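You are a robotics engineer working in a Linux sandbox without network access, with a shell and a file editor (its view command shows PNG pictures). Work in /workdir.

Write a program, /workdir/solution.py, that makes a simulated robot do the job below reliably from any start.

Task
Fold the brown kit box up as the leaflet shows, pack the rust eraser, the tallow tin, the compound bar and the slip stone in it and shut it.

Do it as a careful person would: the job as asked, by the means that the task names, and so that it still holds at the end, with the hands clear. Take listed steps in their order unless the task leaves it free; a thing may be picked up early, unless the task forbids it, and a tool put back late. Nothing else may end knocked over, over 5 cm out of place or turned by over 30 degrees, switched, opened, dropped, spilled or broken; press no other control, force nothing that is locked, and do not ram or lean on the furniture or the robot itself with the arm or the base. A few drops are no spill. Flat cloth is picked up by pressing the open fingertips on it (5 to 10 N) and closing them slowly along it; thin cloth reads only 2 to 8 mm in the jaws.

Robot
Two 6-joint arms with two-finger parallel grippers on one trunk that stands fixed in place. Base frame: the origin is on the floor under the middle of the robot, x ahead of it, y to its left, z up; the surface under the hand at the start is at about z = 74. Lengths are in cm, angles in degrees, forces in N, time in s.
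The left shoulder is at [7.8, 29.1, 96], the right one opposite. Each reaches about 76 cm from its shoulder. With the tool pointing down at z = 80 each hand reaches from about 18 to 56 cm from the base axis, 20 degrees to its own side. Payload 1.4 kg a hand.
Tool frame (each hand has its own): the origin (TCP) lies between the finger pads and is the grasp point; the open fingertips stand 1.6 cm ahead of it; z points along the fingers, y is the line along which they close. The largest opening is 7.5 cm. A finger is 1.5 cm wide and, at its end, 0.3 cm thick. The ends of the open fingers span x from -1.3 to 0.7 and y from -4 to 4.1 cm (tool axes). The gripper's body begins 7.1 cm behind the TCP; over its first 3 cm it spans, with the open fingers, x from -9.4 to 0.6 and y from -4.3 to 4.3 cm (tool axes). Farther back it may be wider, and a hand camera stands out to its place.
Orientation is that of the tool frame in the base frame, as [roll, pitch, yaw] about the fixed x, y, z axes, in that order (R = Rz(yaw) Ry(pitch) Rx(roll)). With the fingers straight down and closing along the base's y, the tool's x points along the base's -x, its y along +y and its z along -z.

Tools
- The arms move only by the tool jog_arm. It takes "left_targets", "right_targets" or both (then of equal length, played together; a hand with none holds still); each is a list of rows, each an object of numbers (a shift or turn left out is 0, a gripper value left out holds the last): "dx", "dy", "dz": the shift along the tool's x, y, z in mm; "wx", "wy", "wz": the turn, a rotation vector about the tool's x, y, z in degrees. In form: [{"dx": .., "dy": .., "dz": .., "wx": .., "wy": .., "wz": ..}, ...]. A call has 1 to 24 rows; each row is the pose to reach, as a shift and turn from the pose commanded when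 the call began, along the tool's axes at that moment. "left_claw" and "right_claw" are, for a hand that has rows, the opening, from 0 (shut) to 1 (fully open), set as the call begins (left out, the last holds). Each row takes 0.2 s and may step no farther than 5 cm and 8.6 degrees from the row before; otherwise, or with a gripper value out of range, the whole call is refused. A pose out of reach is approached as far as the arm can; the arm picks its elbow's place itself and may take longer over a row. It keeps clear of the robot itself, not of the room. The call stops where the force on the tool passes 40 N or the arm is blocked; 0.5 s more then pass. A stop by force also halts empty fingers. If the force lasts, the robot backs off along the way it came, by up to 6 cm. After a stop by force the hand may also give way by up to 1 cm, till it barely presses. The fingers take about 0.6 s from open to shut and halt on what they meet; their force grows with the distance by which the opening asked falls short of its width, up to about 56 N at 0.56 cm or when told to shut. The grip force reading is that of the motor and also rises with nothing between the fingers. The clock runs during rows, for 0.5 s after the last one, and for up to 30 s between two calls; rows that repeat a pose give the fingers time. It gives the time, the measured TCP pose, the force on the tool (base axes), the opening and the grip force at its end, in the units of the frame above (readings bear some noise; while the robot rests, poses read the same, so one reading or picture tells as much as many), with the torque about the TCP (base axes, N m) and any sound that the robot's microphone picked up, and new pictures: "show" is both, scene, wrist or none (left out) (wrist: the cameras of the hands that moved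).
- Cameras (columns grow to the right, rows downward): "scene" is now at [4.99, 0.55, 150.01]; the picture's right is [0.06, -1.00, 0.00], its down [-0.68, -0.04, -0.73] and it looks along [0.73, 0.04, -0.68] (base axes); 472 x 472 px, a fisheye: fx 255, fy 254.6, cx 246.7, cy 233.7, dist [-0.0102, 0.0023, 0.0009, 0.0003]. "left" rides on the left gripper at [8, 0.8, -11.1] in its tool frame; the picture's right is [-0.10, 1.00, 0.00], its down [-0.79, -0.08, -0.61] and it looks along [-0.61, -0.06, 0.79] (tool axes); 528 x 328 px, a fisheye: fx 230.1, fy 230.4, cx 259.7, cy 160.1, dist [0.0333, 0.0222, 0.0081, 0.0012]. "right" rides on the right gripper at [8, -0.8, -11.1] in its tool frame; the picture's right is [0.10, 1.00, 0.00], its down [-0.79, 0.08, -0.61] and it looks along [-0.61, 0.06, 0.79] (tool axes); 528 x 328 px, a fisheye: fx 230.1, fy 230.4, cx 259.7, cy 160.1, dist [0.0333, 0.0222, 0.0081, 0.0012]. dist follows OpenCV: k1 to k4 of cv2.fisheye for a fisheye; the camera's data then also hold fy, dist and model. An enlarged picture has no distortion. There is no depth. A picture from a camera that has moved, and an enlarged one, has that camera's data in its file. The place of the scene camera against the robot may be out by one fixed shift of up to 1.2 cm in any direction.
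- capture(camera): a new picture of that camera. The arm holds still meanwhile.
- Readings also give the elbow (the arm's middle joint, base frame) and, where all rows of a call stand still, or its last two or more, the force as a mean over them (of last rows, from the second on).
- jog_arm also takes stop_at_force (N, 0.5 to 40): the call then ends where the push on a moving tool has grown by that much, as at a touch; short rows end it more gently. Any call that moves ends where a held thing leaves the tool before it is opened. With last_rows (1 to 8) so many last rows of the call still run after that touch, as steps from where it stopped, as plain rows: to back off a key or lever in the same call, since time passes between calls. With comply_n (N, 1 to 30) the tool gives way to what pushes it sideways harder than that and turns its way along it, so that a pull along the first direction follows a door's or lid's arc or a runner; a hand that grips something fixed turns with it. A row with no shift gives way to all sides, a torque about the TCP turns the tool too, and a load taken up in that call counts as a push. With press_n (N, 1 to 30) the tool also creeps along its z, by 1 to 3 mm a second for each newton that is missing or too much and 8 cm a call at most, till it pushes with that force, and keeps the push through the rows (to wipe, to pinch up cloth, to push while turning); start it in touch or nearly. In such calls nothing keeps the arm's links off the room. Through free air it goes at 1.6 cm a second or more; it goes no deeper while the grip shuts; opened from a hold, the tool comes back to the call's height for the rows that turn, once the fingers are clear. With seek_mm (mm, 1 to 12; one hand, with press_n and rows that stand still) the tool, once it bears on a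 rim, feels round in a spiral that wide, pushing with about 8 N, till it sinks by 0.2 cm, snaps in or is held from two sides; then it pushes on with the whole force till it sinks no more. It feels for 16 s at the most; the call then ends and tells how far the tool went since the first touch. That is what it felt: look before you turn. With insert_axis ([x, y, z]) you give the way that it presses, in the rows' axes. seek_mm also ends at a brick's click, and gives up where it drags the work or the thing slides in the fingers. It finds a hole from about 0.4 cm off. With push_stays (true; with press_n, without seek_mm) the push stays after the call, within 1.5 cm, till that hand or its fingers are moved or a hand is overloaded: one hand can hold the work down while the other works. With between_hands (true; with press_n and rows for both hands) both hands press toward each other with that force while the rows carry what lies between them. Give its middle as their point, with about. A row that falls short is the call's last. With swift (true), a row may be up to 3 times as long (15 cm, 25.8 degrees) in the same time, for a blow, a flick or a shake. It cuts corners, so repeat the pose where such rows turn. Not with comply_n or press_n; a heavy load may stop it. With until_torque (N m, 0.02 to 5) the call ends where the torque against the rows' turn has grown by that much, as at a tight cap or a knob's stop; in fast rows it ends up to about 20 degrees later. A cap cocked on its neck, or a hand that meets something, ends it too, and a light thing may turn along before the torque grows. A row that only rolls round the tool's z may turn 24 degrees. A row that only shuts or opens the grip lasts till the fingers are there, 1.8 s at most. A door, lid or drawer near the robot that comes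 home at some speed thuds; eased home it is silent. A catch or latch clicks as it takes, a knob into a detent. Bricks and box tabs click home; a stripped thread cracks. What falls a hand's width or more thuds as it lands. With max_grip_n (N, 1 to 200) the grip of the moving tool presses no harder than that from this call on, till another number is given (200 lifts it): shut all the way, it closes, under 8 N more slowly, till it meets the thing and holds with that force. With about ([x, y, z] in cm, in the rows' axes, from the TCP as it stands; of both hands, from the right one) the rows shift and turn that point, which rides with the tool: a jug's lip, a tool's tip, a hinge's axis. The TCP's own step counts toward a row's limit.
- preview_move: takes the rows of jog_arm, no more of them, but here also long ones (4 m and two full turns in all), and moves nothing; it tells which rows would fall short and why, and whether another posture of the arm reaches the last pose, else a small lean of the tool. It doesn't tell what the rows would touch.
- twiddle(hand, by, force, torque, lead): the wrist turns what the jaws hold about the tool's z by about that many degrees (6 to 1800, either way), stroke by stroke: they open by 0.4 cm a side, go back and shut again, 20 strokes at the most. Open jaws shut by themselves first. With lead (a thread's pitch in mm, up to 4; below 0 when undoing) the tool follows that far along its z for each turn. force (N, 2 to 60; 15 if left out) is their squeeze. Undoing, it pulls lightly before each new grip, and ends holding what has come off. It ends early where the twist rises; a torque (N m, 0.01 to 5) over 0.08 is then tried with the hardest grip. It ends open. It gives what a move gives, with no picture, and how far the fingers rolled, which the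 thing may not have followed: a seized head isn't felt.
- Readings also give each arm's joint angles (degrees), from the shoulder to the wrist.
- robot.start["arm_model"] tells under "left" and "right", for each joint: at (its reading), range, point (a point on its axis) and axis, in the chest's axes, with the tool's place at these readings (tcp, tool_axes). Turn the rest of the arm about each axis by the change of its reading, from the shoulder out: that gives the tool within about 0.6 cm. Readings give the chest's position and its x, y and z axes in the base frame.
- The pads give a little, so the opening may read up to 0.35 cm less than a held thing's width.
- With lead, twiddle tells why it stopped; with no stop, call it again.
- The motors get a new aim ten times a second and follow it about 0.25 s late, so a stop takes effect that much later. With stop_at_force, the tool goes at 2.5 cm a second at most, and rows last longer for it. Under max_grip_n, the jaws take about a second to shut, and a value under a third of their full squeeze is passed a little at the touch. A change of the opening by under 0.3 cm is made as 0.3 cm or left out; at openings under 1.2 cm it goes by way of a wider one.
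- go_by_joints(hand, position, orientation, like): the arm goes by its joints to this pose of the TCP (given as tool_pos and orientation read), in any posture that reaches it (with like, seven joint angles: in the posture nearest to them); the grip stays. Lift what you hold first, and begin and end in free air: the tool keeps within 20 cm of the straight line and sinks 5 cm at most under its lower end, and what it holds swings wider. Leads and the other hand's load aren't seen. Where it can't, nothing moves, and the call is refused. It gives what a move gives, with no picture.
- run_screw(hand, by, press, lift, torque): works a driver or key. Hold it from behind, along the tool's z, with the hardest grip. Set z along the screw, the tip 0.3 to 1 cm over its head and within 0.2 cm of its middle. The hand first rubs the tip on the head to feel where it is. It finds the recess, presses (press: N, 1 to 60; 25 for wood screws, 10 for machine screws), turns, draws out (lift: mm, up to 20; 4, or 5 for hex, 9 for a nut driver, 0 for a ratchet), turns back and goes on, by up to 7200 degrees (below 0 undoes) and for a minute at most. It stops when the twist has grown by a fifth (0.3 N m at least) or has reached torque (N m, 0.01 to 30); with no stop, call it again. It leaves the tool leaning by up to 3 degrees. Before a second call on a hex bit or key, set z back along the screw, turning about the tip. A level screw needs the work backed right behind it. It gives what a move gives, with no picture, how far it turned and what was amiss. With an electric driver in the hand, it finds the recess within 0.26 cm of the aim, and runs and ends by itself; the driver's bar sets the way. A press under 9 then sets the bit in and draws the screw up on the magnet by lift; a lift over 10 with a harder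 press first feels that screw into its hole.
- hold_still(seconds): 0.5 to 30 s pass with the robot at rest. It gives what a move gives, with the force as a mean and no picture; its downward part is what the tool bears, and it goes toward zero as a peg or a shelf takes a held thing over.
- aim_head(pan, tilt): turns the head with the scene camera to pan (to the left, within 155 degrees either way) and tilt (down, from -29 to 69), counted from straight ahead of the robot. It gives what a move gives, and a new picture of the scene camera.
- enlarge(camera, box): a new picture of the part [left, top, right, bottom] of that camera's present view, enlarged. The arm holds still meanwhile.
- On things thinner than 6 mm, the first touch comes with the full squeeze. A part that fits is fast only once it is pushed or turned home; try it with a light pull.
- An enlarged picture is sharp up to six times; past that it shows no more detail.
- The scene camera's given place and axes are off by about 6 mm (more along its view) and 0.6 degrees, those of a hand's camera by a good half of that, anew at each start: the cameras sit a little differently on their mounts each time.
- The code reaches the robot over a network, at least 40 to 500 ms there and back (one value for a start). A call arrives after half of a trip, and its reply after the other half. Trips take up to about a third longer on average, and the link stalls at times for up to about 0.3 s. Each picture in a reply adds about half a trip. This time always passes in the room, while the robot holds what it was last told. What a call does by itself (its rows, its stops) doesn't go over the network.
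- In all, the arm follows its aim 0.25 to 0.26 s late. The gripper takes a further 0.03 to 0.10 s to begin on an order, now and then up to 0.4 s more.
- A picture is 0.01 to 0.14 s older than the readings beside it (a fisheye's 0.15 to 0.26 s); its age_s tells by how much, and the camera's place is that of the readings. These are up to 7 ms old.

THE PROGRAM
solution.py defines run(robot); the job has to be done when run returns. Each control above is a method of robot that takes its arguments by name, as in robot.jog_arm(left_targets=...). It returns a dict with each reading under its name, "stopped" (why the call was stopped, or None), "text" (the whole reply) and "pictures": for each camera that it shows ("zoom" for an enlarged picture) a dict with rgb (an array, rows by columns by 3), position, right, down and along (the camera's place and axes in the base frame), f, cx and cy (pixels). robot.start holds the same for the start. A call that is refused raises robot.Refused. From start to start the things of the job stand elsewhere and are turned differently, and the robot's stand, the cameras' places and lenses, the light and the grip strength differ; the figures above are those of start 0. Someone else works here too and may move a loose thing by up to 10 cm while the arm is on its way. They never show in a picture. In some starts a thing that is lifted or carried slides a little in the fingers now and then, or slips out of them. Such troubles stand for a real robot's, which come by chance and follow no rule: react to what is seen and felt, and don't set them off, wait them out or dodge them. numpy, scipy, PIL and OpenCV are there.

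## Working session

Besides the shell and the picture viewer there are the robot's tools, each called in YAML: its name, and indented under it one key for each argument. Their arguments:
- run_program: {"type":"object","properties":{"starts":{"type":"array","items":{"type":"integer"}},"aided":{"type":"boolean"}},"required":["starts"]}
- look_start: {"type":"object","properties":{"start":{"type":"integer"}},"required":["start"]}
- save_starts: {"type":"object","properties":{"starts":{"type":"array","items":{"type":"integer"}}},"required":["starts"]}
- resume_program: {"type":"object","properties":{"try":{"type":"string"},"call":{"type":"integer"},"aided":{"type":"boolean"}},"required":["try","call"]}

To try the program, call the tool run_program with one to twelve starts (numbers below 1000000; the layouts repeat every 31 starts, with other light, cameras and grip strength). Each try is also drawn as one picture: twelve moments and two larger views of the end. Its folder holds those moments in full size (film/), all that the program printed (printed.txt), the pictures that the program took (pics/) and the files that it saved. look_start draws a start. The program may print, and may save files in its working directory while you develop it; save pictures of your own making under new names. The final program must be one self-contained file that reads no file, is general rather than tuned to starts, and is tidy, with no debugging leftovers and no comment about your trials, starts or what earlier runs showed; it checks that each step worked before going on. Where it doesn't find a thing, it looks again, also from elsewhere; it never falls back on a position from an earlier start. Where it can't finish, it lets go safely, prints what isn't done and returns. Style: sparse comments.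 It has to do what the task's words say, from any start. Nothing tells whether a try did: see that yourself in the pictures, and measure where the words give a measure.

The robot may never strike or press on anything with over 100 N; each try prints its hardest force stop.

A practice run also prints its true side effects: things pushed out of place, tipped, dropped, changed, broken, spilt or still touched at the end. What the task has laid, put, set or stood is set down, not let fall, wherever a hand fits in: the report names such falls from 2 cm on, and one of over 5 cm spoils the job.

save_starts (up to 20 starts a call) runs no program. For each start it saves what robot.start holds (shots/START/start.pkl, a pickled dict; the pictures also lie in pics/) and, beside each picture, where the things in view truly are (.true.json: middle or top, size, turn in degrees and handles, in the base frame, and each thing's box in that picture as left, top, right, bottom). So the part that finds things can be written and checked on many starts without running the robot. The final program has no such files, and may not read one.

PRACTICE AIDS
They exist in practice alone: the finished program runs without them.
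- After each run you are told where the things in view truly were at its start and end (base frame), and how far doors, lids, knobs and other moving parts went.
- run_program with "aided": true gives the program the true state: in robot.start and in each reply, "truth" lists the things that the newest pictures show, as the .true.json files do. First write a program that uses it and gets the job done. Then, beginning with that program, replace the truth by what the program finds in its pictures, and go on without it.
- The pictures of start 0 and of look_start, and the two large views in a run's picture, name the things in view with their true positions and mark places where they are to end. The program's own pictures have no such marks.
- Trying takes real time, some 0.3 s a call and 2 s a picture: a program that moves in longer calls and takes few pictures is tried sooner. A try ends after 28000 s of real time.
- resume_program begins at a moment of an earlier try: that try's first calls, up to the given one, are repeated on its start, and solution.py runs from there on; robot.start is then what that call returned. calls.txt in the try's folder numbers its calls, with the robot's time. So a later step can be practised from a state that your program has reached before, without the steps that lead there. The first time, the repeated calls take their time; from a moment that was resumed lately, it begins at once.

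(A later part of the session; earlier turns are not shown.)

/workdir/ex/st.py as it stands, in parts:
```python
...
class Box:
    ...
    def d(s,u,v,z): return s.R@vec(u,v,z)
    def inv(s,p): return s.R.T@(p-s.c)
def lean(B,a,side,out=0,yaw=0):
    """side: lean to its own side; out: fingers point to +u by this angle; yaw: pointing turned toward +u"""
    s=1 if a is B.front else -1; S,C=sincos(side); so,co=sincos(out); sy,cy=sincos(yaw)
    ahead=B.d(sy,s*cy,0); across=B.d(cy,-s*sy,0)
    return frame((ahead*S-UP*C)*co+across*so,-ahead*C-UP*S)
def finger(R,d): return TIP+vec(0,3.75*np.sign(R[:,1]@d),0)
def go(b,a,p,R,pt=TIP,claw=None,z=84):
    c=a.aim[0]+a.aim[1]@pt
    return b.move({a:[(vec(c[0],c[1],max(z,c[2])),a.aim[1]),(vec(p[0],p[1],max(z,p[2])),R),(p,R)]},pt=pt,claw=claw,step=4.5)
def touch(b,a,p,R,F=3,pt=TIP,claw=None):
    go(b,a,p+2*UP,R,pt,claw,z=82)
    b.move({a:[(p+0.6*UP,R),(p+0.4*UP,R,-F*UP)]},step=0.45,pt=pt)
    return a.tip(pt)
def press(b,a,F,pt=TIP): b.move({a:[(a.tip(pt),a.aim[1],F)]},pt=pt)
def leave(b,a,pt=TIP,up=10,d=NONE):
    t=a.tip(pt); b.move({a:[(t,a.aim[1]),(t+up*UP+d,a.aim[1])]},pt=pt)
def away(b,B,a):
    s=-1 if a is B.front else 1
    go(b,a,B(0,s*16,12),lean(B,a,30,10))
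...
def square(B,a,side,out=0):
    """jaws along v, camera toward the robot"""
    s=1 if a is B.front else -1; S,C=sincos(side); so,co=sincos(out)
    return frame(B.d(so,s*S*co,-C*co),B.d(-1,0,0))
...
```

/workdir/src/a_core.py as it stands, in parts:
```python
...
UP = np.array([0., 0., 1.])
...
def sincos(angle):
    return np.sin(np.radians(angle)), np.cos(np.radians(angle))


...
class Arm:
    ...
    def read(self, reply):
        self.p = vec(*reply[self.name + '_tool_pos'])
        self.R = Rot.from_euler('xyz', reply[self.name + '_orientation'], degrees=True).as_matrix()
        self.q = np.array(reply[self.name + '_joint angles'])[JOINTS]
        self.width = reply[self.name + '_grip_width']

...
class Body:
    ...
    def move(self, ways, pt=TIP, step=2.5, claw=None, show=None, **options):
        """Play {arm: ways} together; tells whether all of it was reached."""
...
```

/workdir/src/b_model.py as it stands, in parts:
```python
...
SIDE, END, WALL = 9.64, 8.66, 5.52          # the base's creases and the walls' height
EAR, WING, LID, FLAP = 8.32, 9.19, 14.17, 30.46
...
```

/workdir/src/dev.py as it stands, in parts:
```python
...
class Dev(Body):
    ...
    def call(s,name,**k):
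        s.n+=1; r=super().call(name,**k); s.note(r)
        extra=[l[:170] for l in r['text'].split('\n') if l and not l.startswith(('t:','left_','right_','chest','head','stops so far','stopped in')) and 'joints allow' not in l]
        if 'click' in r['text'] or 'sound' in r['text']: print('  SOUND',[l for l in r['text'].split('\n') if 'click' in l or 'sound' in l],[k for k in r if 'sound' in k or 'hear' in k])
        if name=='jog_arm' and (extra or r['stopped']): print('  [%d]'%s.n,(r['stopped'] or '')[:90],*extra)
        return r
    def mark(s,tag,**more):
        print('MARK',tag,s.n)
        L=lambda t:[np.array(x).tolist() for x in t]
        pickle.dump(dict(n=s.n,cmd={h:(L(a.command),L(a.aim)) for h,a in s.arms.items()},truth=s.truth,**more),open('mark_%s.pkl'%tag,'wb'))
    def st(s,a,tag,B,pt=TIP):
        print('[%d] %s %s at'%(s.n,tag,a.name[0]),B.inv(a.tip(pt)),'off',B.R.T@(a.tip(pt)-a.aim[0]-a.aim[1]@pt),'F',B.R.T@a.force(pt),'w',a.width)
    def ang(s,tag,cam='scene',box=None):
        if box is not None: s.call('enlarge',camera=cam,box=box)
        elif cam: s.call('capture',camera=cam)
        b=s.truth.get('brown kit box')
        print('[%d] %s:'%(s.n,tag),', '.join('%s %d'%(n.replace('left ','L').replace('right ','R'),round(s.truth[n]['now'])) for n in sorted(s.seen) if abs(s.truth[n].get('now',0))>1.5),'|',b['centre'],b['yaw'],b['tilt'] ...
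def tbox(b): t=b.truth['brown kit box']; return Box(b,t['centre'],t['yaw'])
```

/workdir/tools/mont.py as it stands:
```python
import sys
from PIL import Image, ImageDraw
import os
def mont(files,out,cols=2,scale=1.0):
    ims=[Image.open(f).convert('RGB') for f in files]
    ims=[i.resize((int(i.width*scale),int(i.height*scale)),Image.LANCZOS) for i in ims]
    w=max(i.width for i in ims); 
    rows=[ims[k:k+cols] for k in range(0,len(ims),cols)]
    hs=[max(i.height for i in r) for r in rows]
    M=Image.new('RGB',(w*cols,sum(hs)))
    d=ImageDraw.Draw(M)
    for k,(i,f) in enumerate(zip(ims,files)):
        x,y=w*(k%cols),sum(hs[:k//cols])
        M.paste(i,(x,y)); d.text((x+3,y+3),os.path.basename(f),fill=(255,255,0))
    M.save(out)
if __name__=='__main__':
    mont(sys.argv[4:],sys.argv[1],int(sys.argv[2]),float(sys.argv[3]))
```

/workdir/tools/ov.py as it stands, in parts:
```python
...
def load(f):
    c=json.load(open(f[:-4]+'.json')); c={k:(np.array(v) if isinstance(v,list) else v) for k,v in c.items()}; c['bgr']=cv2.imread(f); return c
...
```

resume_program:
  try: "035_start1"
  call: 171
  aided: true

```text
start 1: the program ran to its end; ended at 699 s after 94 calls; force stops 1, the hardest at 40 N; side effects: none; picture: runs/036_start1/film.png
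truly, at the start (base frame, cm): brown kit box middle [43.0, -5.8, 74.1], turned 5.0 degrees; rust eraser middle [28.8, 29.8, 75.0], turned -16.0 degrees; brown kit box inside top [43.0, -5.7, 74.3], turned 5.0 degrees; tallow tin middle [32.6, -39.8, 75.0], turned 162.0 degrees; compound bar middle [45.7, 39.8, 75.0], turned -84.0 degrees; slip stone middle [56.1, -33.9, 74.9], turned 162.0 degrees; brown kit box left front ear middle [31.7, -18.2, 74.1], turned to -0.0 degrees (shut 90.0, open 0.0); brown kit box left side middle [30.7, -7.0, 74.1], turned to 0.0 degrees (shut 90.0, open 0.0); brown kit box left back ear middle [29.6, 4.2, 74.1], turned to 0.0 degrees (shut 90.0, open 0.0); brown kit box left lid wing middle [29.6, 15.7, 74.1], turned to 0.0 degrees (shut 90.0, open 0.0); brown kit box front wall middle [44.1, -17.2, 74.1], turned to -0.0 degrees (shut 90.0, open 0.0); brown kit box wall top middle [44.4, -20.3, 74.1], turned to -0.0 degrees (shut 90.0, open 0.0); brown kit box inner wall middle [44.7, -23.3, 74.1], turned to -0.0 degrees (shut 90.0, open 0.0); brown kit box back wall middle [41.9, 5.5, 74.1], turned to -0.0 degrees (shut 90.0, open 0.0); brown kit box lid middle [40.9, 16.4, 74.1], turned to 0.0 degrees (shut 90.0, open 0.0); brown kit box lid flap middle [39.9, 26.8, 74.1], turned to 0.0 degrees (shut 90.0, open 0.0)
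truly, at the end (base frame, cm): brown kit box middle [38.5, -13.2, 74.2], turned -12.0 degrees; rust eraser middle [28.2, 30.0, 75.0], turned -20.0 degrees; brown kit box inside top [38.5, -13.0, 74.3], turned -12.0 degrees; tallow tin middle [32.6, -39.8, 75.0], turned 162.0 degrees; compound bar middle [45.7, 39.8, 75.0], turned -84.0 degrees; slip stone middle [56.1, -33.9, 74.9], turned 162.0 degrees; brown kit box wall top middle [36.7, -21.4, 79.7], turned to 85.0 degrees (shut 90.0, open 0.0); brown kit box left front ear middle [30.1, -19.9, 77.0], turned to 89.6 degrees (shut 90.0, open 0.0); brown kit box front wall middle [36.6, -21.7, 76.9], turned to 89.5 degrees (shut 90.0, open 0.0); brown kit box inner wall middle [36.8, -21.0, 77.0], turned to 94.3 degrees (shut 90.0, open 0.0); brown kit box left side middle [29.0, -11.1, 76.9], turned to 89.0 degrees (shut 90.0, open 0.0); brown kit box lid flap middle [44.8, 16.1, 76.4], turned to 103.4 degrees (shut 90.0, open 0.0); brown kit box left lid wing middle [34.8, 10.8, 76.2], turned to 103.2 degrees (shut 90.0, open 0.0); brown kit box right side middle [47.9, -15.2, 76.9], turned to 88.9 degrees (shut 90.0, open 0.0); brown kit box left back ear middle [33.6, -3.8, 77.0], turned to 93.4 degrees (shut 90.0, open 0.0); brown kit box lid middle [43.2, 8.6, 74.1], turned to 0.0 degrees (shut 90.0, open 0.0)
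truly, parts that move: brown kit box left front ear turns from 90 (shut) to 0 (open) degrees: -0 at the start, -0 to 91.1 on the way, 89.6 at the end; brown kit box left side turns from 90 (shut) to 0 (open) degrees: 0 at the start, 0 to 91.2 on the way, 89 at the end; brown kit box left back ear turns from 90 (shut) to 0 (open) degrees: 0 at the start, 0 to 165.3 on the way, 93.4 at the end; brown kit box left lid wing turns from 90 (shut) to 0 (open) degrees: 0 at the start, -0.2 to 172 on the way, 103.2 at the end; brown kit box front wall turns from 90 (shut) to 0 (open) degrees: -0 at the start, -0 to 90.5 on the way, 89.5 at the end; brown kit box wall top turns from 90 (shut) to 0 (open) degrees: -0 at the start, -0 to 85.4 on the way, 85 at the end; brown kit box inner wall turns from 90 (shut) to 0 (open) degrees: -0 at the start, -0 to 106.5 on the way, 94.3 at the end; brown kit box back wall turns from 90 (shut) to 0 (open) degrees: -0 at the start, -2.8 to 1.9 on the way, -0.1 at the end
5 | [36.7, -12.8, 79.2] -9.0 29
[217] top r at [ 6.6  3.  11.5] off [ 0.4 -0.  -0.3] F [-4.6 -2.1  6. ] w 0.22
[224] set: front wall 90, inner wall 94, Lback ear 94, Lfront ear 90, Llid wing 7, Rback ear 97, Rside 89, wall top 85 | [38.9, -12.9, 74.1] -9.0 0
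[228] hold r at [ 4.5 18.2  0.2] off [-0.4  0.  -0.3] F [ -2.2  -0.5 -13. ] w 0.0
[230] down l at [-15.7  25.3   0.6] off [-0.4 -0.2  0.2] F [ 0.6 -0.5 -5. ] w 7.49
[231] in l at [-13.9  25.3   0.6] off [-0.1  0.1  0. ] F [ 4.1 -0.6 -2.8] w 7.49
[232] lift: inner wall 94, Lback ear 94, Llid wing 45, Lside 90, Rback ear 97, Rlid wing 72, Rside 89 | [38.7, -12.8, 74.2] -9.0 0
[232] 60 l at [-12.4  25.5   3.6] off [-0.7  0.2 -0.1] F [ 6.1 -0.8  2.3] w 7.49
[233] flat l at [-5.3 25.5  1.3] off [ 0.6  0.2 -0.2] F [ 1.5  0.1 -6.5] w 7.49
[233] flat: inner wall 94, Lback ear 94, Llid wing 172, Lside 90, Rback ear 97, Rlid wing 72, Rside 89 | [38.7, -12.8, 74.2] -9.0 0
[237] wing: inner wall 94, Lback ear 94, Llid wing 103, Lside 90, Rback ear 97, Rlid wing 72, Rside 89, wall top 85 | [38.7, -12.8, 74.2] -9.0 0
MARK w2 237
[240] hold l at [-0.6 31.5  0.5] off [-0.1 -0.  -0.2] F [ -0.    0.2 -13.8] w 0.0
[243] tilt: front wall 90, inner wall 94, Lback ear 94, Lfront ear 90, Llid wing 103, Lside 89, lid 4, lid flap 26, Rlid wing 72, wall top 85 | [39.1, -9.2, 88.6] -10.0 31
[243] top r at [-10.1   6.8  14.5] off [-0.3 -0.4 -0.5] F [-0.1  1.4  4. ] w 0.22
[250] set: front wall 90, inner wall 94, Lback ear 93, Lfront ear 90, Llid wing 103, Lside 89, lid flap 7, wall top 85 | [38.5, -13.2, 74.1] -12.0 0
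[254] hold r at [-0.4 16.9  0.3] off [-0.2 -0.  -0.3] F [  0.5   2.7 -14.8] w 0.0
[257] in l at [-0.3 34.5  0.1] off [-0.3 -0.1  0. ] F [ 0.1 -3.8 -2.3] w 7.49
[258] lift: inner wall 94, Lback ear 93, Llid wing 103, Lside 89, lid flap 78, Rback ear 97, Rlid wing 72, Rside 89 | [38.5, -13.2, 74.2] -12.0 0
[258] 60 l at [-0.3 30.9  3.8] off [-0.3 -1.2  0.7] F [ 0.5 -4.3  1.8] w 7.49
[259] flat l at [-0.3 25.9  0.9] off [-0.3 -1.  -0.2] F [ 0.3 -0.8 -8.1] w 7.49
[259] flat: inner wall 94, Lback ear 93, Llid wing 103, Lside 89, lid flap 172, Rback ear 97, Rlid wing 72, Rside 89 | [38.5, -13.2, 74.2] -12.0 0
[263] flap: Lback ear 93, Llid wing 103, Lside 89, lid flap 103, Rback ear 97, Rlid wing 72, Rside 89, wall top 85 | [38.5, -13.2, 74.2] -12.0 0
[265] e: front wall 90, inner wall 94, Lback ear 93, Lfront ear 90, Llid wing 103, Lside 89, lid flap 103, Rside 89, wall top 85 | [38.5, -13.2, 74.2] -12.0 0
MARK flap 265
```

```bash
cd /workdir; cat runs/036_start1/printed.txt | head -50; ls runs/036_start1 runs/036_start1/pics | head -60; cat tools/mk.py tools/sh.sh
```

```text
[175] clamp r at [-9.8 -3.8  1.1] off [-0.3 -0.1  0.1] F [  0.8   1.8 -18.2] w 0.22
  [176] stopped in row 7 (left hand): the arm was blocked (arm near the robot's body); the command
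[177] ear l at [-5.4  9.4  4.4] off [ 1.7 -1.9  1.9] F [ 1.2 -1.7 -3.7] w 7.49
[177] half: front wall 90, inner wall 94, Lback ear 72, Lfront ear 90, Lside 89, Rback ear 97, wall top 85 | [38.4, -13.1, 74.2] -8.0 0
[178] ear l at [-7.   4.9  3.7] off [-0.2 -1.2  1.2] F [ 0.4 -1.9 -4.8] w 7.49
[178] swept: front wall 90, inner wall 94, Lback ear 147, Lfront ear 90, Lside 89, Rback ear 97, wall top 85 | [38.4, -13.1, 74.1] -8.0 0
[179] ear l at [-8.6  4.8  3.7] off [ 0.4 -0.2  0.9] F [ 0.1 -1.5 -4.2] w 1.19
[179] pinched: front wall 90, inner wall 94, Lback ear 165, Lfront ear 90, Lside 89, Rback ear 97, wall top 85 | [38.3, -13.1, 74.1] -7.0 0
[183] ear: front wall 90, inner wall 94, Lback ear 94, Lfront ear 90, Lside 89, Rback ear 97, Rside 89, wall top 85 | [38.4, -13.1, 74.1] -7.0 0
[185] e: front wall 90, inner wall 94, Lback ear 94, Lfront ear 90, Lside 89, Rside 89, wall top 85 | [38.4, -13.1, 74.1] -7.0 0
MARK ear 185
[188] hold l at [10.2 24.2  0.5] off [-0.2  0.2 -0.3] F [  0.2  -0.2 -14.2] w 0.0
[191] tilt: back wall -2, front wall 90, inner wall 94, Lback ear 94, Lfront ear 90, Lside 90, lid 2, Rback ear 97, Rlid wing 33, wall top 85 | [39.6, -13.0, 79.7] -9.0 33
[191] top r at [-6.5  2.6 11.5] off [-0.7 -0.1 -0.3] F [ 1.8 -0.4  3.7] w 0.22
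[198] set: front wall 90, inner wall 94, Lback ear 94, Lfront ear 90, Lside 90, Rback ear 97, Rlid wing 11, wall top 85 | [38.0, -13.0, 74.1] -10.0 0
[202] hold r at [-4.8 18.   0.3] off [ 0.2 -0.3 -0.3] F [  2.7   0.3 -15.4] w 0.0
  [203]  left hand out of reach, approached as far as the arm can: row 4 (row 4: joint 4 at its end (1 is at the shoulder); short by 0.8 cm and 1.0 degrees)
[204] down l at [15.  25.3  0.7] off [-0.3 -0.2  0.3] F [ 1.4  0.1 -3. ] w 7.49
[205] in l at [13.5 25.3  0.7] off [-0.3 -0.  -0. ] F [-3.7 -0.1 -2.8] w 7.49
[206] lift: inner wall 94, Lback ear 94, Lfront ear 90, Lside 90, Rback ear 97, Rlid wing 64, Rside 89 | [38.0, -13.0, 74.2] -10.0 0
[206] 60 l at [11.  25.3  4.1] off [-0.2 -0.   0.4] F [-4.3 -0.3  1.6] w 7.49
[207] flat l at [ 2.  25.7  0.7] off [-3.3  0.4 -0.9] F [ 0.9 -0.6 -8.2] w 7.49
[207] flat: inner wall 94, Lback ear 94, Lfront ear 90, Lside 90, Rback ear 97, Rlid wing 79, Rside 89 | [38.0, -13.0, 74.2] -10.0 0
[211] wing: Lback ear 94, Lfront ear 90, Lside 90, Rback ear 97, Rlid wing 72, Rside 89, wall top 85 | [38.0, -13.0, 74.2] -10.0 0
MARK w1 211
[214] hold l at [-11.3  23.9   0.6] off [-0.1  0.  -0.1] F [  0.    0.2 -13.7] w 0.0
[217] tilt: back wall -3, front wall 90, inner wall 94, Lback ear 94, Lfront ear 90, Llid wing 29, lid 2, Rback ear 97, Rside 89, wall top 85 | [36.7, -12.8, 79.2] -9.0 29
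[217] top r at [ 6.6  3.  11.5] off [ 0.4 -0.  -0.3] F [-4.6 -2.1  6. ] w 0.22
[224] set: front wall 90, inner wall 94, Lback ear 94, Lfront ear 90, Llid wing 7, Rback ear 97, Rside 89, wall top 85 | [38.9, -12.9, 74.1] -9.0 0
[228] hold r at [ 4.5 18.2  0.2] off [-0.4  0.  -0.3] F [ -2.2  -0.5 -13. ] w 0.0
[230] down l at [-15.7  25.3   0.6] off [-0.4 -0.2  0.2] F [ 0.6 -0.5 -5. ] w 7.49
[231] in l at [-13.9  25.3   0.6] off [-0.1  0.1  0. ] F [ 4.1 -0.6 -2.8] w 7.49
[232] lift: inner wall 94, Lback ear 94, Llid wing 45, Lside 90, Rback ear 97, Rlid wing 72, Rside 89 | [38.7, -12.8, 74.2] -9.0 0
[232] 60 l at [-12.4  25.5   3.6] off [-0.7  0.2 -0.1] F [ 6.1 -0.8  2.3] w 7.49
[233] flat l at [-5.3 25.5  1.3] off [ 0.6  0.2 -0.2] F [ 1.5  0.1 -6.5] w 7.49
[233] flat: inner wall 94, Lback ear 94, Llid wing 172, Lside 90, Rback ear 97, Rlid wing 72, Rside 89 | [38.7, -12.8, 74.2] -9.0 0
[237] wing: inner wall 94, Lback ear 94, Llid wing 103, Lside 90, Rback ear 97, Rlid wing 72, Rside 89, wall top 85 | [38.7, -12.8, 74.2] -9.0 0
MARK w2 237
[240] hold l at [-0.6 31.5  0.5] off [-0.1 -0.  -0.2] F [ -0.    0.2 -13.8] w 0.0
[243] tilt: front wall 90, inner wall 94, Lback ear 94, Lfront ear 90, Llid wing 103, Lside 89, lid 4, lid flap 26, Rlid wing 72, wall top 85 | [39.1, -9.2, 88.6] -10.0 31
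[243] top r at [-10.1   6.8  14.5] off [-0.3 -0.4 -0.5] F [-0.1  1.4  4. ] w 0.22
[250] set: front wall 90, inner wall 94, Lback ear 93, Lfront ear 90, Llid wing 103, Lside 89, lid flap 7, wall top 85 | [38.5, -13.2, 74.1] -12.0 0
[254] hold r at [-0.4 16.9  0.3] off [-0.2 -0.  -0.3] F [  0.5   2.7 -14.8] w 0.0
[257] in l at [-0.3 34.5  0.1] off [-0.3 -0.1  0. ] F [ 0.1 -3.8 -2.3] w 7.49
[258] lift: inner wall 94, Lback ear 93, Llid wing 103, Lside 89, lid flap 78, Rback ear 97, Rlid wing 72, Rside 89 | [38.5, -13.2, 74.2] -12.0 0
[258] 60 l at [-0.3 30.9  3.8] off [-0.3 -1.2  0.7] F [ 0.5 -4.3  1.8] w 7.49
[259] flat l at [-0.3 25.9  0.9] off [-0.3 -1.  -0.2] F [ 0.3 -0.8 -8.1] w 7.49
[259] flat: inner wall 94, Lback ear 93, Llid wing 103, Lside 89, lid flap 172, Rback ear 97, Rlid wing 72, Rside 89 | [38.5, -13.2, 74.2] -12.0 0
[263] flap: Lback ear 93, Llid wing 103, Lside 89, lid flap 103, Rback ear 97, Rlid wing 72, Rside 89, wall top 85 | [38.5, -13.2, 74.2] -12.0 0
[265] e: front wall 90, inner wall 94, Lback ear 93, Lfront ear 90, Llid wing 103, Lside 89, lid flap 103, Rside 89, wall top 85 | [38.5, -13.2, 74.2] -12.0 0
runs/036_start1:
calls.txt
film
film.png
mark_ear.pkl
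mark_flap.pkl
mark_w1.pkl
mark_w2.pkl
pics
printed.txt
solution.py

runs/036_start1/pics:
213_scene.json
213_scene.png
219_left.json
219_left.png
220_left.json
220_left.png
221_left.json
221_left.png
226_scene.json
226_scene.png
228_scene.json
228_scene.png
234_scene.json
234_scene.png
241_scene.json
241_scene.png
249_left.json
249_left.png
250_left.json
250_left.png
255_scene.json
255_scene.png
261_scene.json
261_scene.png
268_scene.json
268_scene.png
276_left.json
276_left.png
277_left.json
277_left.png
282_scene.json
282_scene.png
288_scene.json
288_scene.png
295_scene.json
295_scene.png
303_left.json
303_left.png
304_left.json
304_left.png
309_scene.json
309_scene.png
311_scene.json
311_scene.png
#!/usr/bin/env python3
# mk.py files... [@run:mark]
import sys,pickle,glob
src=open('/workdir/src/a_core.py').read()+open('/workdir/src/b_model.py').read()+open('/workdir/src/dev.py').read()
for a in sys.argv[1:]:
    if a[0]=='@':
        r,m=a[1:].split(':'); d=glob.glob('/workdir/runs/%s*'%r)[0]
        res=pickle.load(open(d+'/mark_%s.pkl'%m,'rb')); res['model']=pickle.load(open('/workdir/shots/0/start.pkl','rb'))['arm_model']
        src+='\nRES=%r\n'%res; print(d.split('/')[-1],res['n'])
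    else: src+=open(a).read()
open('/workdir/solution.py','w').write(src)
#!/bin/bash
# usage: sh.sh cols scale pattern [sed selection]
R=$(ls -d /workdir/runs/* | sort | tail -1); [ -n "$RUN" ] && R=$(ls -d /workdir/runs/$RUN*| tail -1)
python3 /workdir/tools/mont.py /tmp/a.png $1 $2 $(ls $R/pics/*.png | grep -v /000_ | grep -E "$3" | sed -n "${4:-p}")
```

View /workdir/runs/036_start1/film.png

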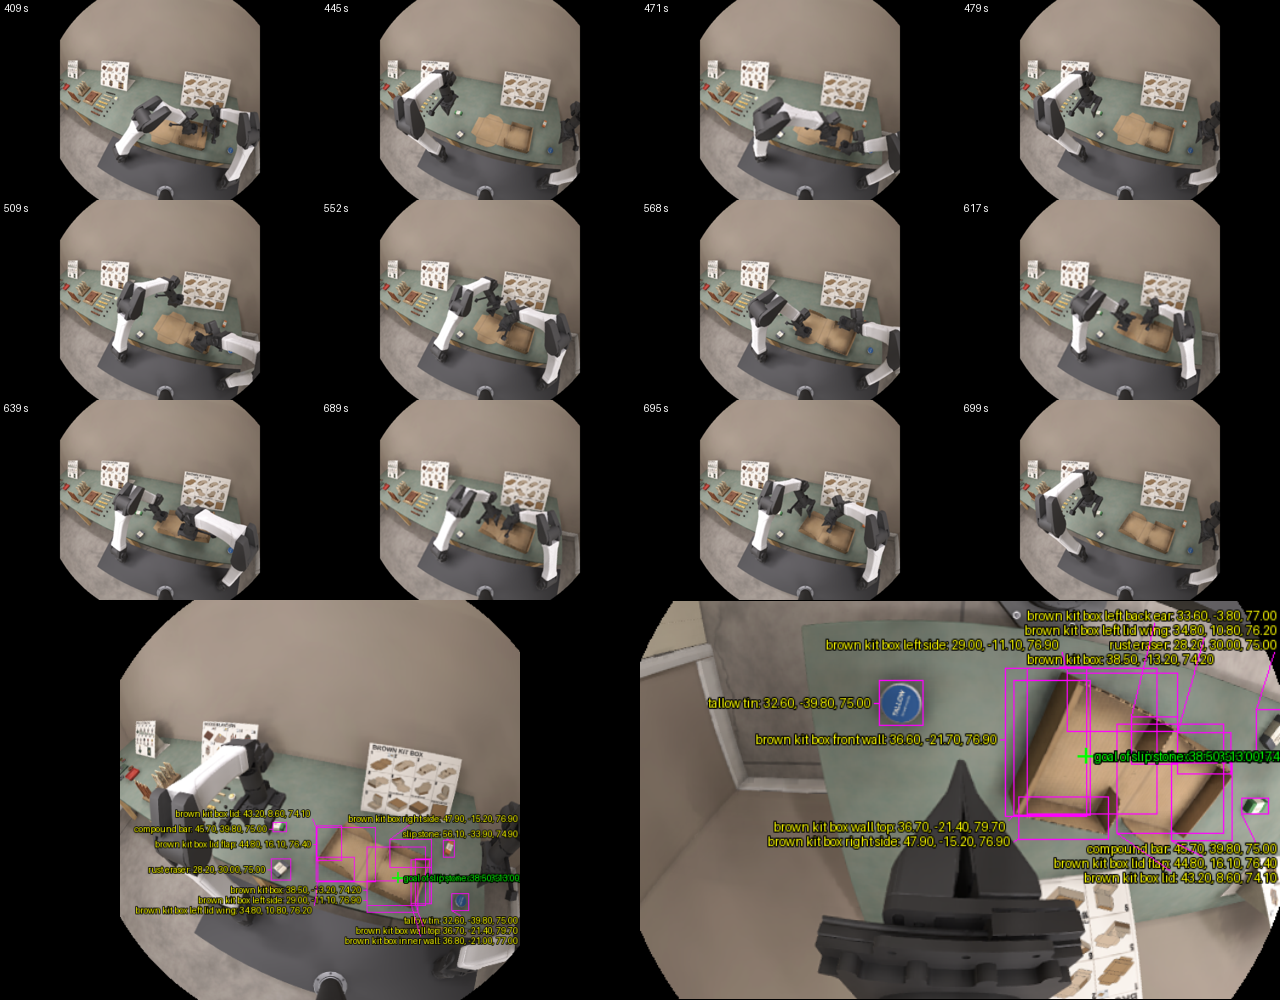

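```bash
cd /workdir; cat > ex/e14.py <<'E'
def wing2(b,sg,top=160):
    B=tbox(b); k,f=B.front,B.back; L=4.66
    go(b,f,B(0,26,12),lean(B,f,30))
    touch(b,k,B(-sg*3,18.5,0.3),square(B,k,28),4,claw=0); press(b,k,B.d(sg*3,0,-16)); b.st(k,'hold',B)
    R=lean(B,f,35,-sg*13,15*sg); pt=finger(R,B.d(sg,0,0))
    def arc(a,F,r=3.2):
        s,c=sincos(a); return B(sg*(WING+r*c+0.3*s),23,0.5+r*s),R,B.d(-sg*F*s,0,F*c)
    go(b,f,arc(50,0)[0],R,pt,1)
    b.move({f:[arc(a,F) for a,F in ((70,1),(80,4),(90,6),(110,7),(130,7),(top,8))]},pt=pt,step=1.2,show='wrist'); b.st(f,'flat',B,pt); b.ang('flat',None); b.call('hold_still',seconds=10)
    b.move({f:[arc(a,2) for a in (135,115,90)]+[(B(sg*(WING+2.5),23,5),R),(B(sg*(WING+2.5),23,9),R)]},pt=pt,step=1.5)
    leave(b,k); b.ang('wing')
def lidup(b):
    B=tbox(b); f,k=B.front,B.back
    touch(b,f,B(0,-2,0.3),lean(B,f,25),4,claw=0); press(b,f,B.d(0,2,-16)); b.st(f,'hold',B)
    R=square(B,k,20); pt=finger(R,B.d(0,1,0))
    t=touch(b,k,B(0,32.5,0),R,2,pt,1); z=B.inv(t)[2]
    def A(a,F,r=21.6,R=R): s,c=sincos(a); s2,c2=sincos(max(a,55)); return B(0,END+r*c,z+r*s),R,B.d(0,-F*s2,F*c2)
    b.move({k:[(t,R,-1*UP),(B(0,30.2,z),R,B.d(0,-3,-1))]+[A(a,3.5) for a in (8,15,25,35,45)]},pt=pt,step=1.5,show='both'); b.ang('lift',None); b.st(k,'45',B,pt)
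    b.move({k:[A(a,2.5,20.5) for a in (55,65,75,85)]},pt=pt,step=1.5,show='both'); b.ang('lift',None); b.st(k,'85',B,pt)
    b.move({k:[A(a,1,20.5) for a in (70,55,40)]+[(B(0,30,14),R),(B(0,34,20),R)]},pt=pt); b.ang('rest')
def run(robot):
    b=Dev(robot)
    wing2(b,1); b.mark('w'); lidup(b); b.mark('up')
E
python3 tools/mk.py ex/st.py ex/lid.py ex/e14.py @036:flap; cat tools/dry.py; python3 tools/dry.py 38.5 -13.2 -12 | tail -40
```

```text
036_start1 265
#!/usr/bin/env python3
# dry run of solution.py: kinematics only.  dry.py x y yaw
import sys,pickle,numpy as np,os
G={}; exec(open('/workdir/solution.py').read(),G); os.chdir('/tmp')
Rot=G['Rot']; S=pickle.load(open('/workdir/shots/1/start.pkl','rb'))
def spheres(a,q,w):
    p,R,P,X=a.fk(q); L=[]
    n=np.cross(X[2],P[3]-P[2]); n/=np.linalg.norm(n); n*=np.sign(n[2]) if abs(n[2])>.2 else np.sign(n[0])
    for t in np.linspace(0,1,6): L.append((*(P[2]+(P[3]-P[2])*t+n*5*(1-t)),4,0))
    for t in np.linspace(0,1,5): L.append((*(P[1]+(P[2]-P[1])*t),4.5,0))
    L+=[(*(P[4]-X[4]*1),4,1),(*(P[4]-X[4]*3),3.8,1),(*P[3],4.5,1)]
    T=[(-4.4,0,z,3.2,2) for z in(-10,-13,-16)]+[(x,y,-8,1.6,3) for x in(-8.4,-5.8,-3.2,-.6) for y in(-3,0,3)]+[(x,0,-12,1.5,4) for x in(1,4)]+[(8.4,y,-12,2.2,4) for y in(-1,1)]
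    for s in(-1,1): T+=[(-.3,s*(w/2+.1),1.4,.2,5),(-1,s*(w/2+.3),0,1,5),(-4,s*(w/2+.8),-3,1.3,5),(-.8,s*(w/2+.8),-3.5,1.3,5),(-7.5,s*(w/2+1),-5.8,1.3,5)]
    L+=[(*(p+R@np.array(t[:3])),t[3],t[4]) for t in T]
    return np.array(L)
NM=['arm','wrist','roll','body','cam','finger']
class Fake:
    start=S
    def __getattr__(s,name):
        def f(**k):
            b=BOT[0]; r=dict(text='',stopped=None,pictures={})
            if name!='jog_arm': return r
            for a in b.arms.values():
                if not hasattr(a,'qc'): a.qc=a.q
                if a.name+'_claw' in k: a.width=7.5*k[a.name+'_claw']
            worst=(99,);lim=(99,);deck=(99,);low=(99,)
            for i in range(len(next(iter(b.planned.values())))):
                for a,path in b.planned.items():
                    cmd,aim=path[i]; a.q,e=a.ik(*aim[:2]); a.qc,ec=a.ik(*cmd,a.q); a.p,a.R=aim[:2]
                    for q,ee in((a.q,e),(a.qc,ec)):
                        m=np.minimum(q-a.range[:,0],a.range[:,1]-q); m[2]-=15
                        lim=min(lim,(round(m.min()-10*ee),a.name[0],'j%d'%m.argmin(),i))
                for which in('q','qc'):
                    A_,B_=[spheres(a,getattr(a,which),a.width) for a in b.arms.values()]
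                    d=np.linalg.norm(A_[:,None,:3]-B_[None,:,:3],axis=2)-A_[:,None,3]-B_[None,:,3]; i0,i1=np.unravel_index(d.argmin(),d.shape)
                    worst=min(worst,(round(d.min(),1),which,NM[int(A_[i0,4])],NM[int(B_[i1,4])],i))
                    for T in(A_,B_):
                        T=T[T[:,4]>0]; d=np.hypot(np.maximum(T[:,0]-15,0),np.maximum(T[:,2]-89,0))-T[:,3]+np.maximum(abs(T[:,1])-41,0)
                        deck=min(deck,(round(d.min(),1),which,NM[int(T[d.argmin(),4])],i))
                        if which=='q':
                            T=T[T[:,4]<5]; d=T[:,2]-T[:,3]-74; low=min(low,(round(d.min(),1),NM[int(T[d.argmin(),4])],i))
            o=[(t,*[x if isinstance(x,str) else float(x) for x in v]) for t,v,th in(('arms',worst,TH),('limit',lim,4),('deck',deck,1),('low',low,1.5)) if v[0]<th]
            if o:
                fr=sys._getframe(); st=[]
                while fr:
                    if fr.f_code.co_filename=='<string>' and fr.f_code.co_name not in('call','move'): st.append('%s:%d'%(fr.f_code.co_name,fr.f_lineno))
                    fr=fr.f_back
                print('   !',b.n,' '.join(st[:3]),o)
            return r
        return f
BOT=[]; TH=float(os.environ.get('TH',2)); D=G['Dev']; i0=D.__init__
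def init(s,r):
    i0(s,r)
    for a in s.arms.values(): a.p,a.R=a.aim[:2]; a.q=a.ik(a.p,a.R)[0]
    BOT.append(s); s.truth['brown kit box']=dict(centre=[float(sys.argv[1]),float(sys.argv[2]),74.1],yaw=float(sys.argv[3]),tilt=0)
D.__init__=init; D.st=D.ang=lambda *a,**k:None
G['run'](Fake())
   ! 270 go:290 wing2:465 run:480 [('arms', 0.9, 'q', 'finger', 'wrist', 3.0)]
   ! 271 wing2:466 run:480 [('arms', 1.6, 'q', 'body', 'wrist', 3.0)]
   ! 273 wing2:467 run:480 [('arms', 0.8, 'q', 'finger', 'wrist', 8.0)]
   ! 274 leave:297 wing2:468 run:480 [('arms', 0.8, 'q', 'finger', 'wrist', 4.0)]
MARK w 274
   ! 275 go:290 touch:292 lidup:471 [('arms', 1.1, 'q', 'finger', 'body', 0.0)]
   ! 281 lidup:476 run:480 [('limit', -8.0, 'l', 'j3', 11.0)]
   ! 282 lidup:477 run:480 [('limit', -5.0, 'l', 'j3', 0.0)]
MARK up 282
```

```bash
cd /workdir; python3 - <<'E'
s=open('ex/e14.py').read()
s=s.replace("def A(a,F,r=21.6,R=R): s,c=sincos(a); s2,c2=sincos(max(a,55)); return B(0,END+r*c,z+r*s),R,","def A(a,F,r=21.6): s,c=sincos(a); s2,c2=sincos(max(a,55)); return B(0,END+r*c,z+r*s),square(B,k,20,max(a-30,0)*0.4),")
s=s.replace("B(-sg*3,18.5,0.3),square(B,k,28)","B(-sg*3,16.5,0.3),square(B,k,33)").replace(",23,",",24.5,")
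s=s.replace("touch(b,f,B(0,-2,0.3),lean(B,f,25)","away(b,B,k); touch(b,f,B(0,-2,0.3),lean(B,f,25)")
open('ex/e14.py','w').write(s)
E
python3 tools/mk.py ex/st.py ex/lid.py ex/e14.py @036:flap; python3 tools/dry.py 38.5 -13.2 -12 | tail -40; python3 -c "
import pickle;S=pickle.load(open('shots/1/start.pkl','rb'));m=S['arm_model']['left']
for k in m: print(k,m[k])"
```

```text
036_start1 265
MARK w 274
   ! 275 go:290 away:300 lidup:471 [('arms', -0.5, 'q', 'finger', 'body', 2.0)]
   ! 276 go:290 touch:292 lidup:471 [('arms', -0.5, 'q', 'finger', 'body', 0.0)]
   ! 283 lidup:477 run:480 [('limit', 0.0, 'l', 'j3', 14.0)]
MARK up 283
at [40.93, 10.37, 0.0, 90.15, 79.32, 89.68, 40.76]
range [[-148.0, 173.0], [-88.0, 118.0], [0.0, 0.0], [2.0, 175.0], [-88.0, 88.0], [2.0, 178.0], [-118.0, 118.0]]
point [[6.0, 30.0, -4.09], [7.51, 28.69, 0.0], [7.51, 28.69, 0.0], [11.1, 25.57, 25.97], [30.12, 9.07, 27.39], [33.12, 6.47, 20.01], [30.14, 9.04, 16.46]]
axis [[0.0, 0.0, -1.0], [0.6552, 0.7555, 0.0], [0.0, 0.0, 0.0], [0.6552, 0.7555, 0.0], [0.6552, 0.7555, 0.0], [0.7555, -0.6552, 0.0028], [0.0016, 0.0061, 1.0]]
slides [False, False, False, False, False, False, False]
tcp [25.71, 8.97, 3.37]
tool_axes [[-1.0, 0.003, 0.0015], [0.003, 1.0, -0.0061], [-0.0016, -0.0061, -1.0]]
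```

```bash
cd /workdir; sed -i 's/away(b,B,k); touch(b,f,B(0,-2,0.3)/go(b,k,B(0,33,12),square(B,k,20)); touch(b,f,B(0,-2,0.3)/' ex/e14.py
python3 tools/mk.py ex/st.py ex/lid.py ex/e14.py @036:flap; python3 tools/dry.py 38.5 -13.2 -12 | tail -40
```

```text
036_start1 265
MARK w 274
   ! 283 lidup:477 run:480 [('limit', 0.0, 'l', 'j3', 14.0)]
MARK up 283
```

resume_program:
  try: "036_start1"
  call: 265
  aided: true

```text
start 1: the program ran to its end; ended at 760 s after 20 calls; force stops 0; side effects: care box is still touched; picture: runs/037_start1/film.png
truly, at the start (base frame, cm): brown kit box middle [43.0, -5.8, 74.1], turned 5.0 degrees; rust eraser middle [28.8, 29.8, 75.0], turned -16.0 degrees; brown kit box inside top [43.0, -5.7, 74.3], turned 5.0 degrees; tallow tin middle [32.6, -39.8, 75.0], turned 162.0 degrees; compound bar middle [45.7, 39.8, 75.0], turned -84.0 degrees; slip stone middle [56.1, -33.9, 74.9], turned 162.0 degrees; brown kit box left front ear middle [31.7, -18.2, 74.1], turned to -0.0 degrees (shut 90.0, open 0.0); brown kit box left side middle [30.7, -7.0, 74.1], turned to 0.0 degrees (shut 90.0, open 0.0); brown kit box left back ear middle [29.6, 4.2, 74.1], turned to 0.0 degrees (shut 90.0, open 0.0); brown kit box left lid wing middle [29.6, 15.7, 74.1], turned to 0.0 degrees (shut 90.0, open 0.0); brown kit box front wall middle [44.1, -17.2, 74.1], turned to -0.0 degrees (shut 90.0, open 0.0); brown kit box wall top middle [44.4, -20.3, 74.1], turned to -0.0 degrees (shut 90.0, open 0.0); brown kit box inner wall middle [44.7, -23.3, 74.1], turned to -0.0 degrees (shut 90.0, open 0.0); brown kit box back wall middle [41.9, 5.5, 74.1], turned to -0.0 degrees (shut 90.0, open 0.0); brown kit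 box lid middle [40.9, 16.4, 74.1], turned to 0.0 degrees (shut 90.0, open 0.0); brown kit box lid flap middle [39.9, 26.8, 74.1], turned to 0.0 degrees (shut 90.0, open 0.0)
truly, at the end (base frame, cm): brown kit box middle [38.5, -13.2, 74.1], turned -12.0 degrees; rust eraser middle [28.2, 30.0, 75.0], turned -20.0 degrees; brown kit box inside top [38.6, -13.0, 74.3], turned -12.0 degrees; tallow tin middle [32.6, -39.8, 75.0], turned 162.0 degrees; compound bar middle [45.7, 39.8, 75.0], turned -84.0 degrees; slip stone middle [56.1, -33.9, 74.9], turned 162.0 degrees; brown kit box inner wall middle [36.9, -21.0, 77.0], turned to 94.4 degrees (shut 90.0, open 0.0); brown kit box front wall middle [36.7, -21.7, 76.9], turned to 89.5 degrees (shut 90.0, open 0.0); brown kit box wall top middle [36.8, -21.4, 79.7], turned to 84.8 degrees (shut 90.0, open 0.0); brown kit box left front ear middle [30.2, -19.9, 77.0], turned to 89.6 degrees (shut 90.0, open 0.0); brown kit box left side middle [29.0, -11.2, 76.9], turned to 88.9 degrees (shut 90.0, open 0.0); brown kit box right side middle [48.0, -15.2, 76.9], turned to 88.9 degrees (shut 90.0, open 0.0); brown kit box left back ear middle [33.6, -3.8, 77.0], turned to 93.4 degrees (shut 90.0, open 0.0); brown kit box right back ear middle [46.8, -6.9, 77.0], turned to 98.3 degrees (shut 90.0, open 0.0); brown kit box back wall middle [40.9, -2.0, 74.2], turned to 1.6 degrees (shut 90.0, open 0.0); brown kit box lid flap middle [44.6, 15.2, 80.5], turned to 98.6 degrees (shut 90.0, open 0.0)
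truly, parts that move: brown kit box left front ear turns from 90 (shut) to 0 (open) degrees: -0 at the start, -0 to 89.6 on the way, 89.6 at the end; brown kit box left side turns from 90 (shut) to 0 (open) degrees: 0 at the start, 0 to 91.2 on the way, 88.9 at the end; brown kit box left back ear turns from 90 (shut) to 0 (open) degrees: 0 at the start, 0 to 165.3 on the way, 93.4 at the end; brown kit box left lid wing turns from 90 (shut) to 0 (open) degrees: 0 at the start, -0.2 to 172 on the way, 103.2 at the end; brown kit box front wall turns from 90 (shut) to 0 (open) degrees: -0 at the start, -0 to 89.5 on the way, 89.5 at the end; brown kit box wall top turns from 90 (shut) to 0 (open) degrees: -0 at the start, -0 to 85.4 on the way, 84.8 at the end; brown kit box inner wall turns from 90 (shut) to 0 (open) degrees: -0 at the start, -0 to 94.4 on the way, 94.4 at the end; brown kit box back wall turns from 90 (shut) to 0 (open) degrees: -0 at the start, -2.8 to 1.9 on the way, 1.6 at the end
[269] hold r at [-2.8 16.   0.2] off [ 0.1 -0.3 -0.3] F [  2.9   0.4 -15.2] w 0.0
[271] flat l at [ 3.1 24.5  0.8] off [-3.2  0.  -0.8] F [ 0.2 -0.2 -7.3] w 7.49
[271] flat: inner wall 94, Lback ear 93, Llid wing 103, Lside 89, lid flap 99, Rback ear 102, Rlid wing 83, Rside 89 | [38.5, -13.2, 74.1] -12.0 0
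[275] wing: Lback ear 93, Llid wing 103, Lside 89, lid flap 99, Rback ear 98, Rlid wing 66, Rside 89, wall top 85 | [38.5, -13.2, 74.2] -12.0 0
MARK w 275
[279] hold r at [-0.4 -2.   0.6] off [-0.2  0.1 -0.1] F [  0.1   1.7 -14.6] w 0.0
[282] lift: front wall 90, inner wall 94, Lback ear 93, Lfront ear 90, Llid wing 103, Lside 89, lid 35, lid flap 99, Rside 89, wall top 85 | [38.5, -13.2, 74.1] -12.0 0
[282] 45 l at [-0.5 22.9 15.6] off [-0.5 -1.   0.2] F [ 1.2 -0.9  2.2] w 7.49
[283] lift: back wall 2, front wall 90, inner wall 94, Lback ear 93, Lfront ear 90, Lside 89, lid 13, Rback ear 98, Rside 89, wall top 85 | [38.5, -13.2, 74.1] -12.0 0
[283] 85 l at [-0.3  8.8 21.1] off [-0.3 -1.7  0.6] F [ 1.1 -0.1 -0. ] w 7.49
[285] rest: back wall 2, front wall 90, inner wall 94, Lback ear 93, Lfront ear 90, Lside 89, lid flap 99, Rback ear 98, Rside 89, wall top 85 | [38.5, -13.2, 74.1] -12.0 0
MARK up 285
```

```bash
cd /workdir; ls runs/037_start1/pics | grep png; tools/sh.sh 3 1 'left|scene'
```

```text
317_scene.png
323_left.png
327_scene.png
334_left.png
334_scene.png
335_left.png
335_scene.png
337_scene.png
```

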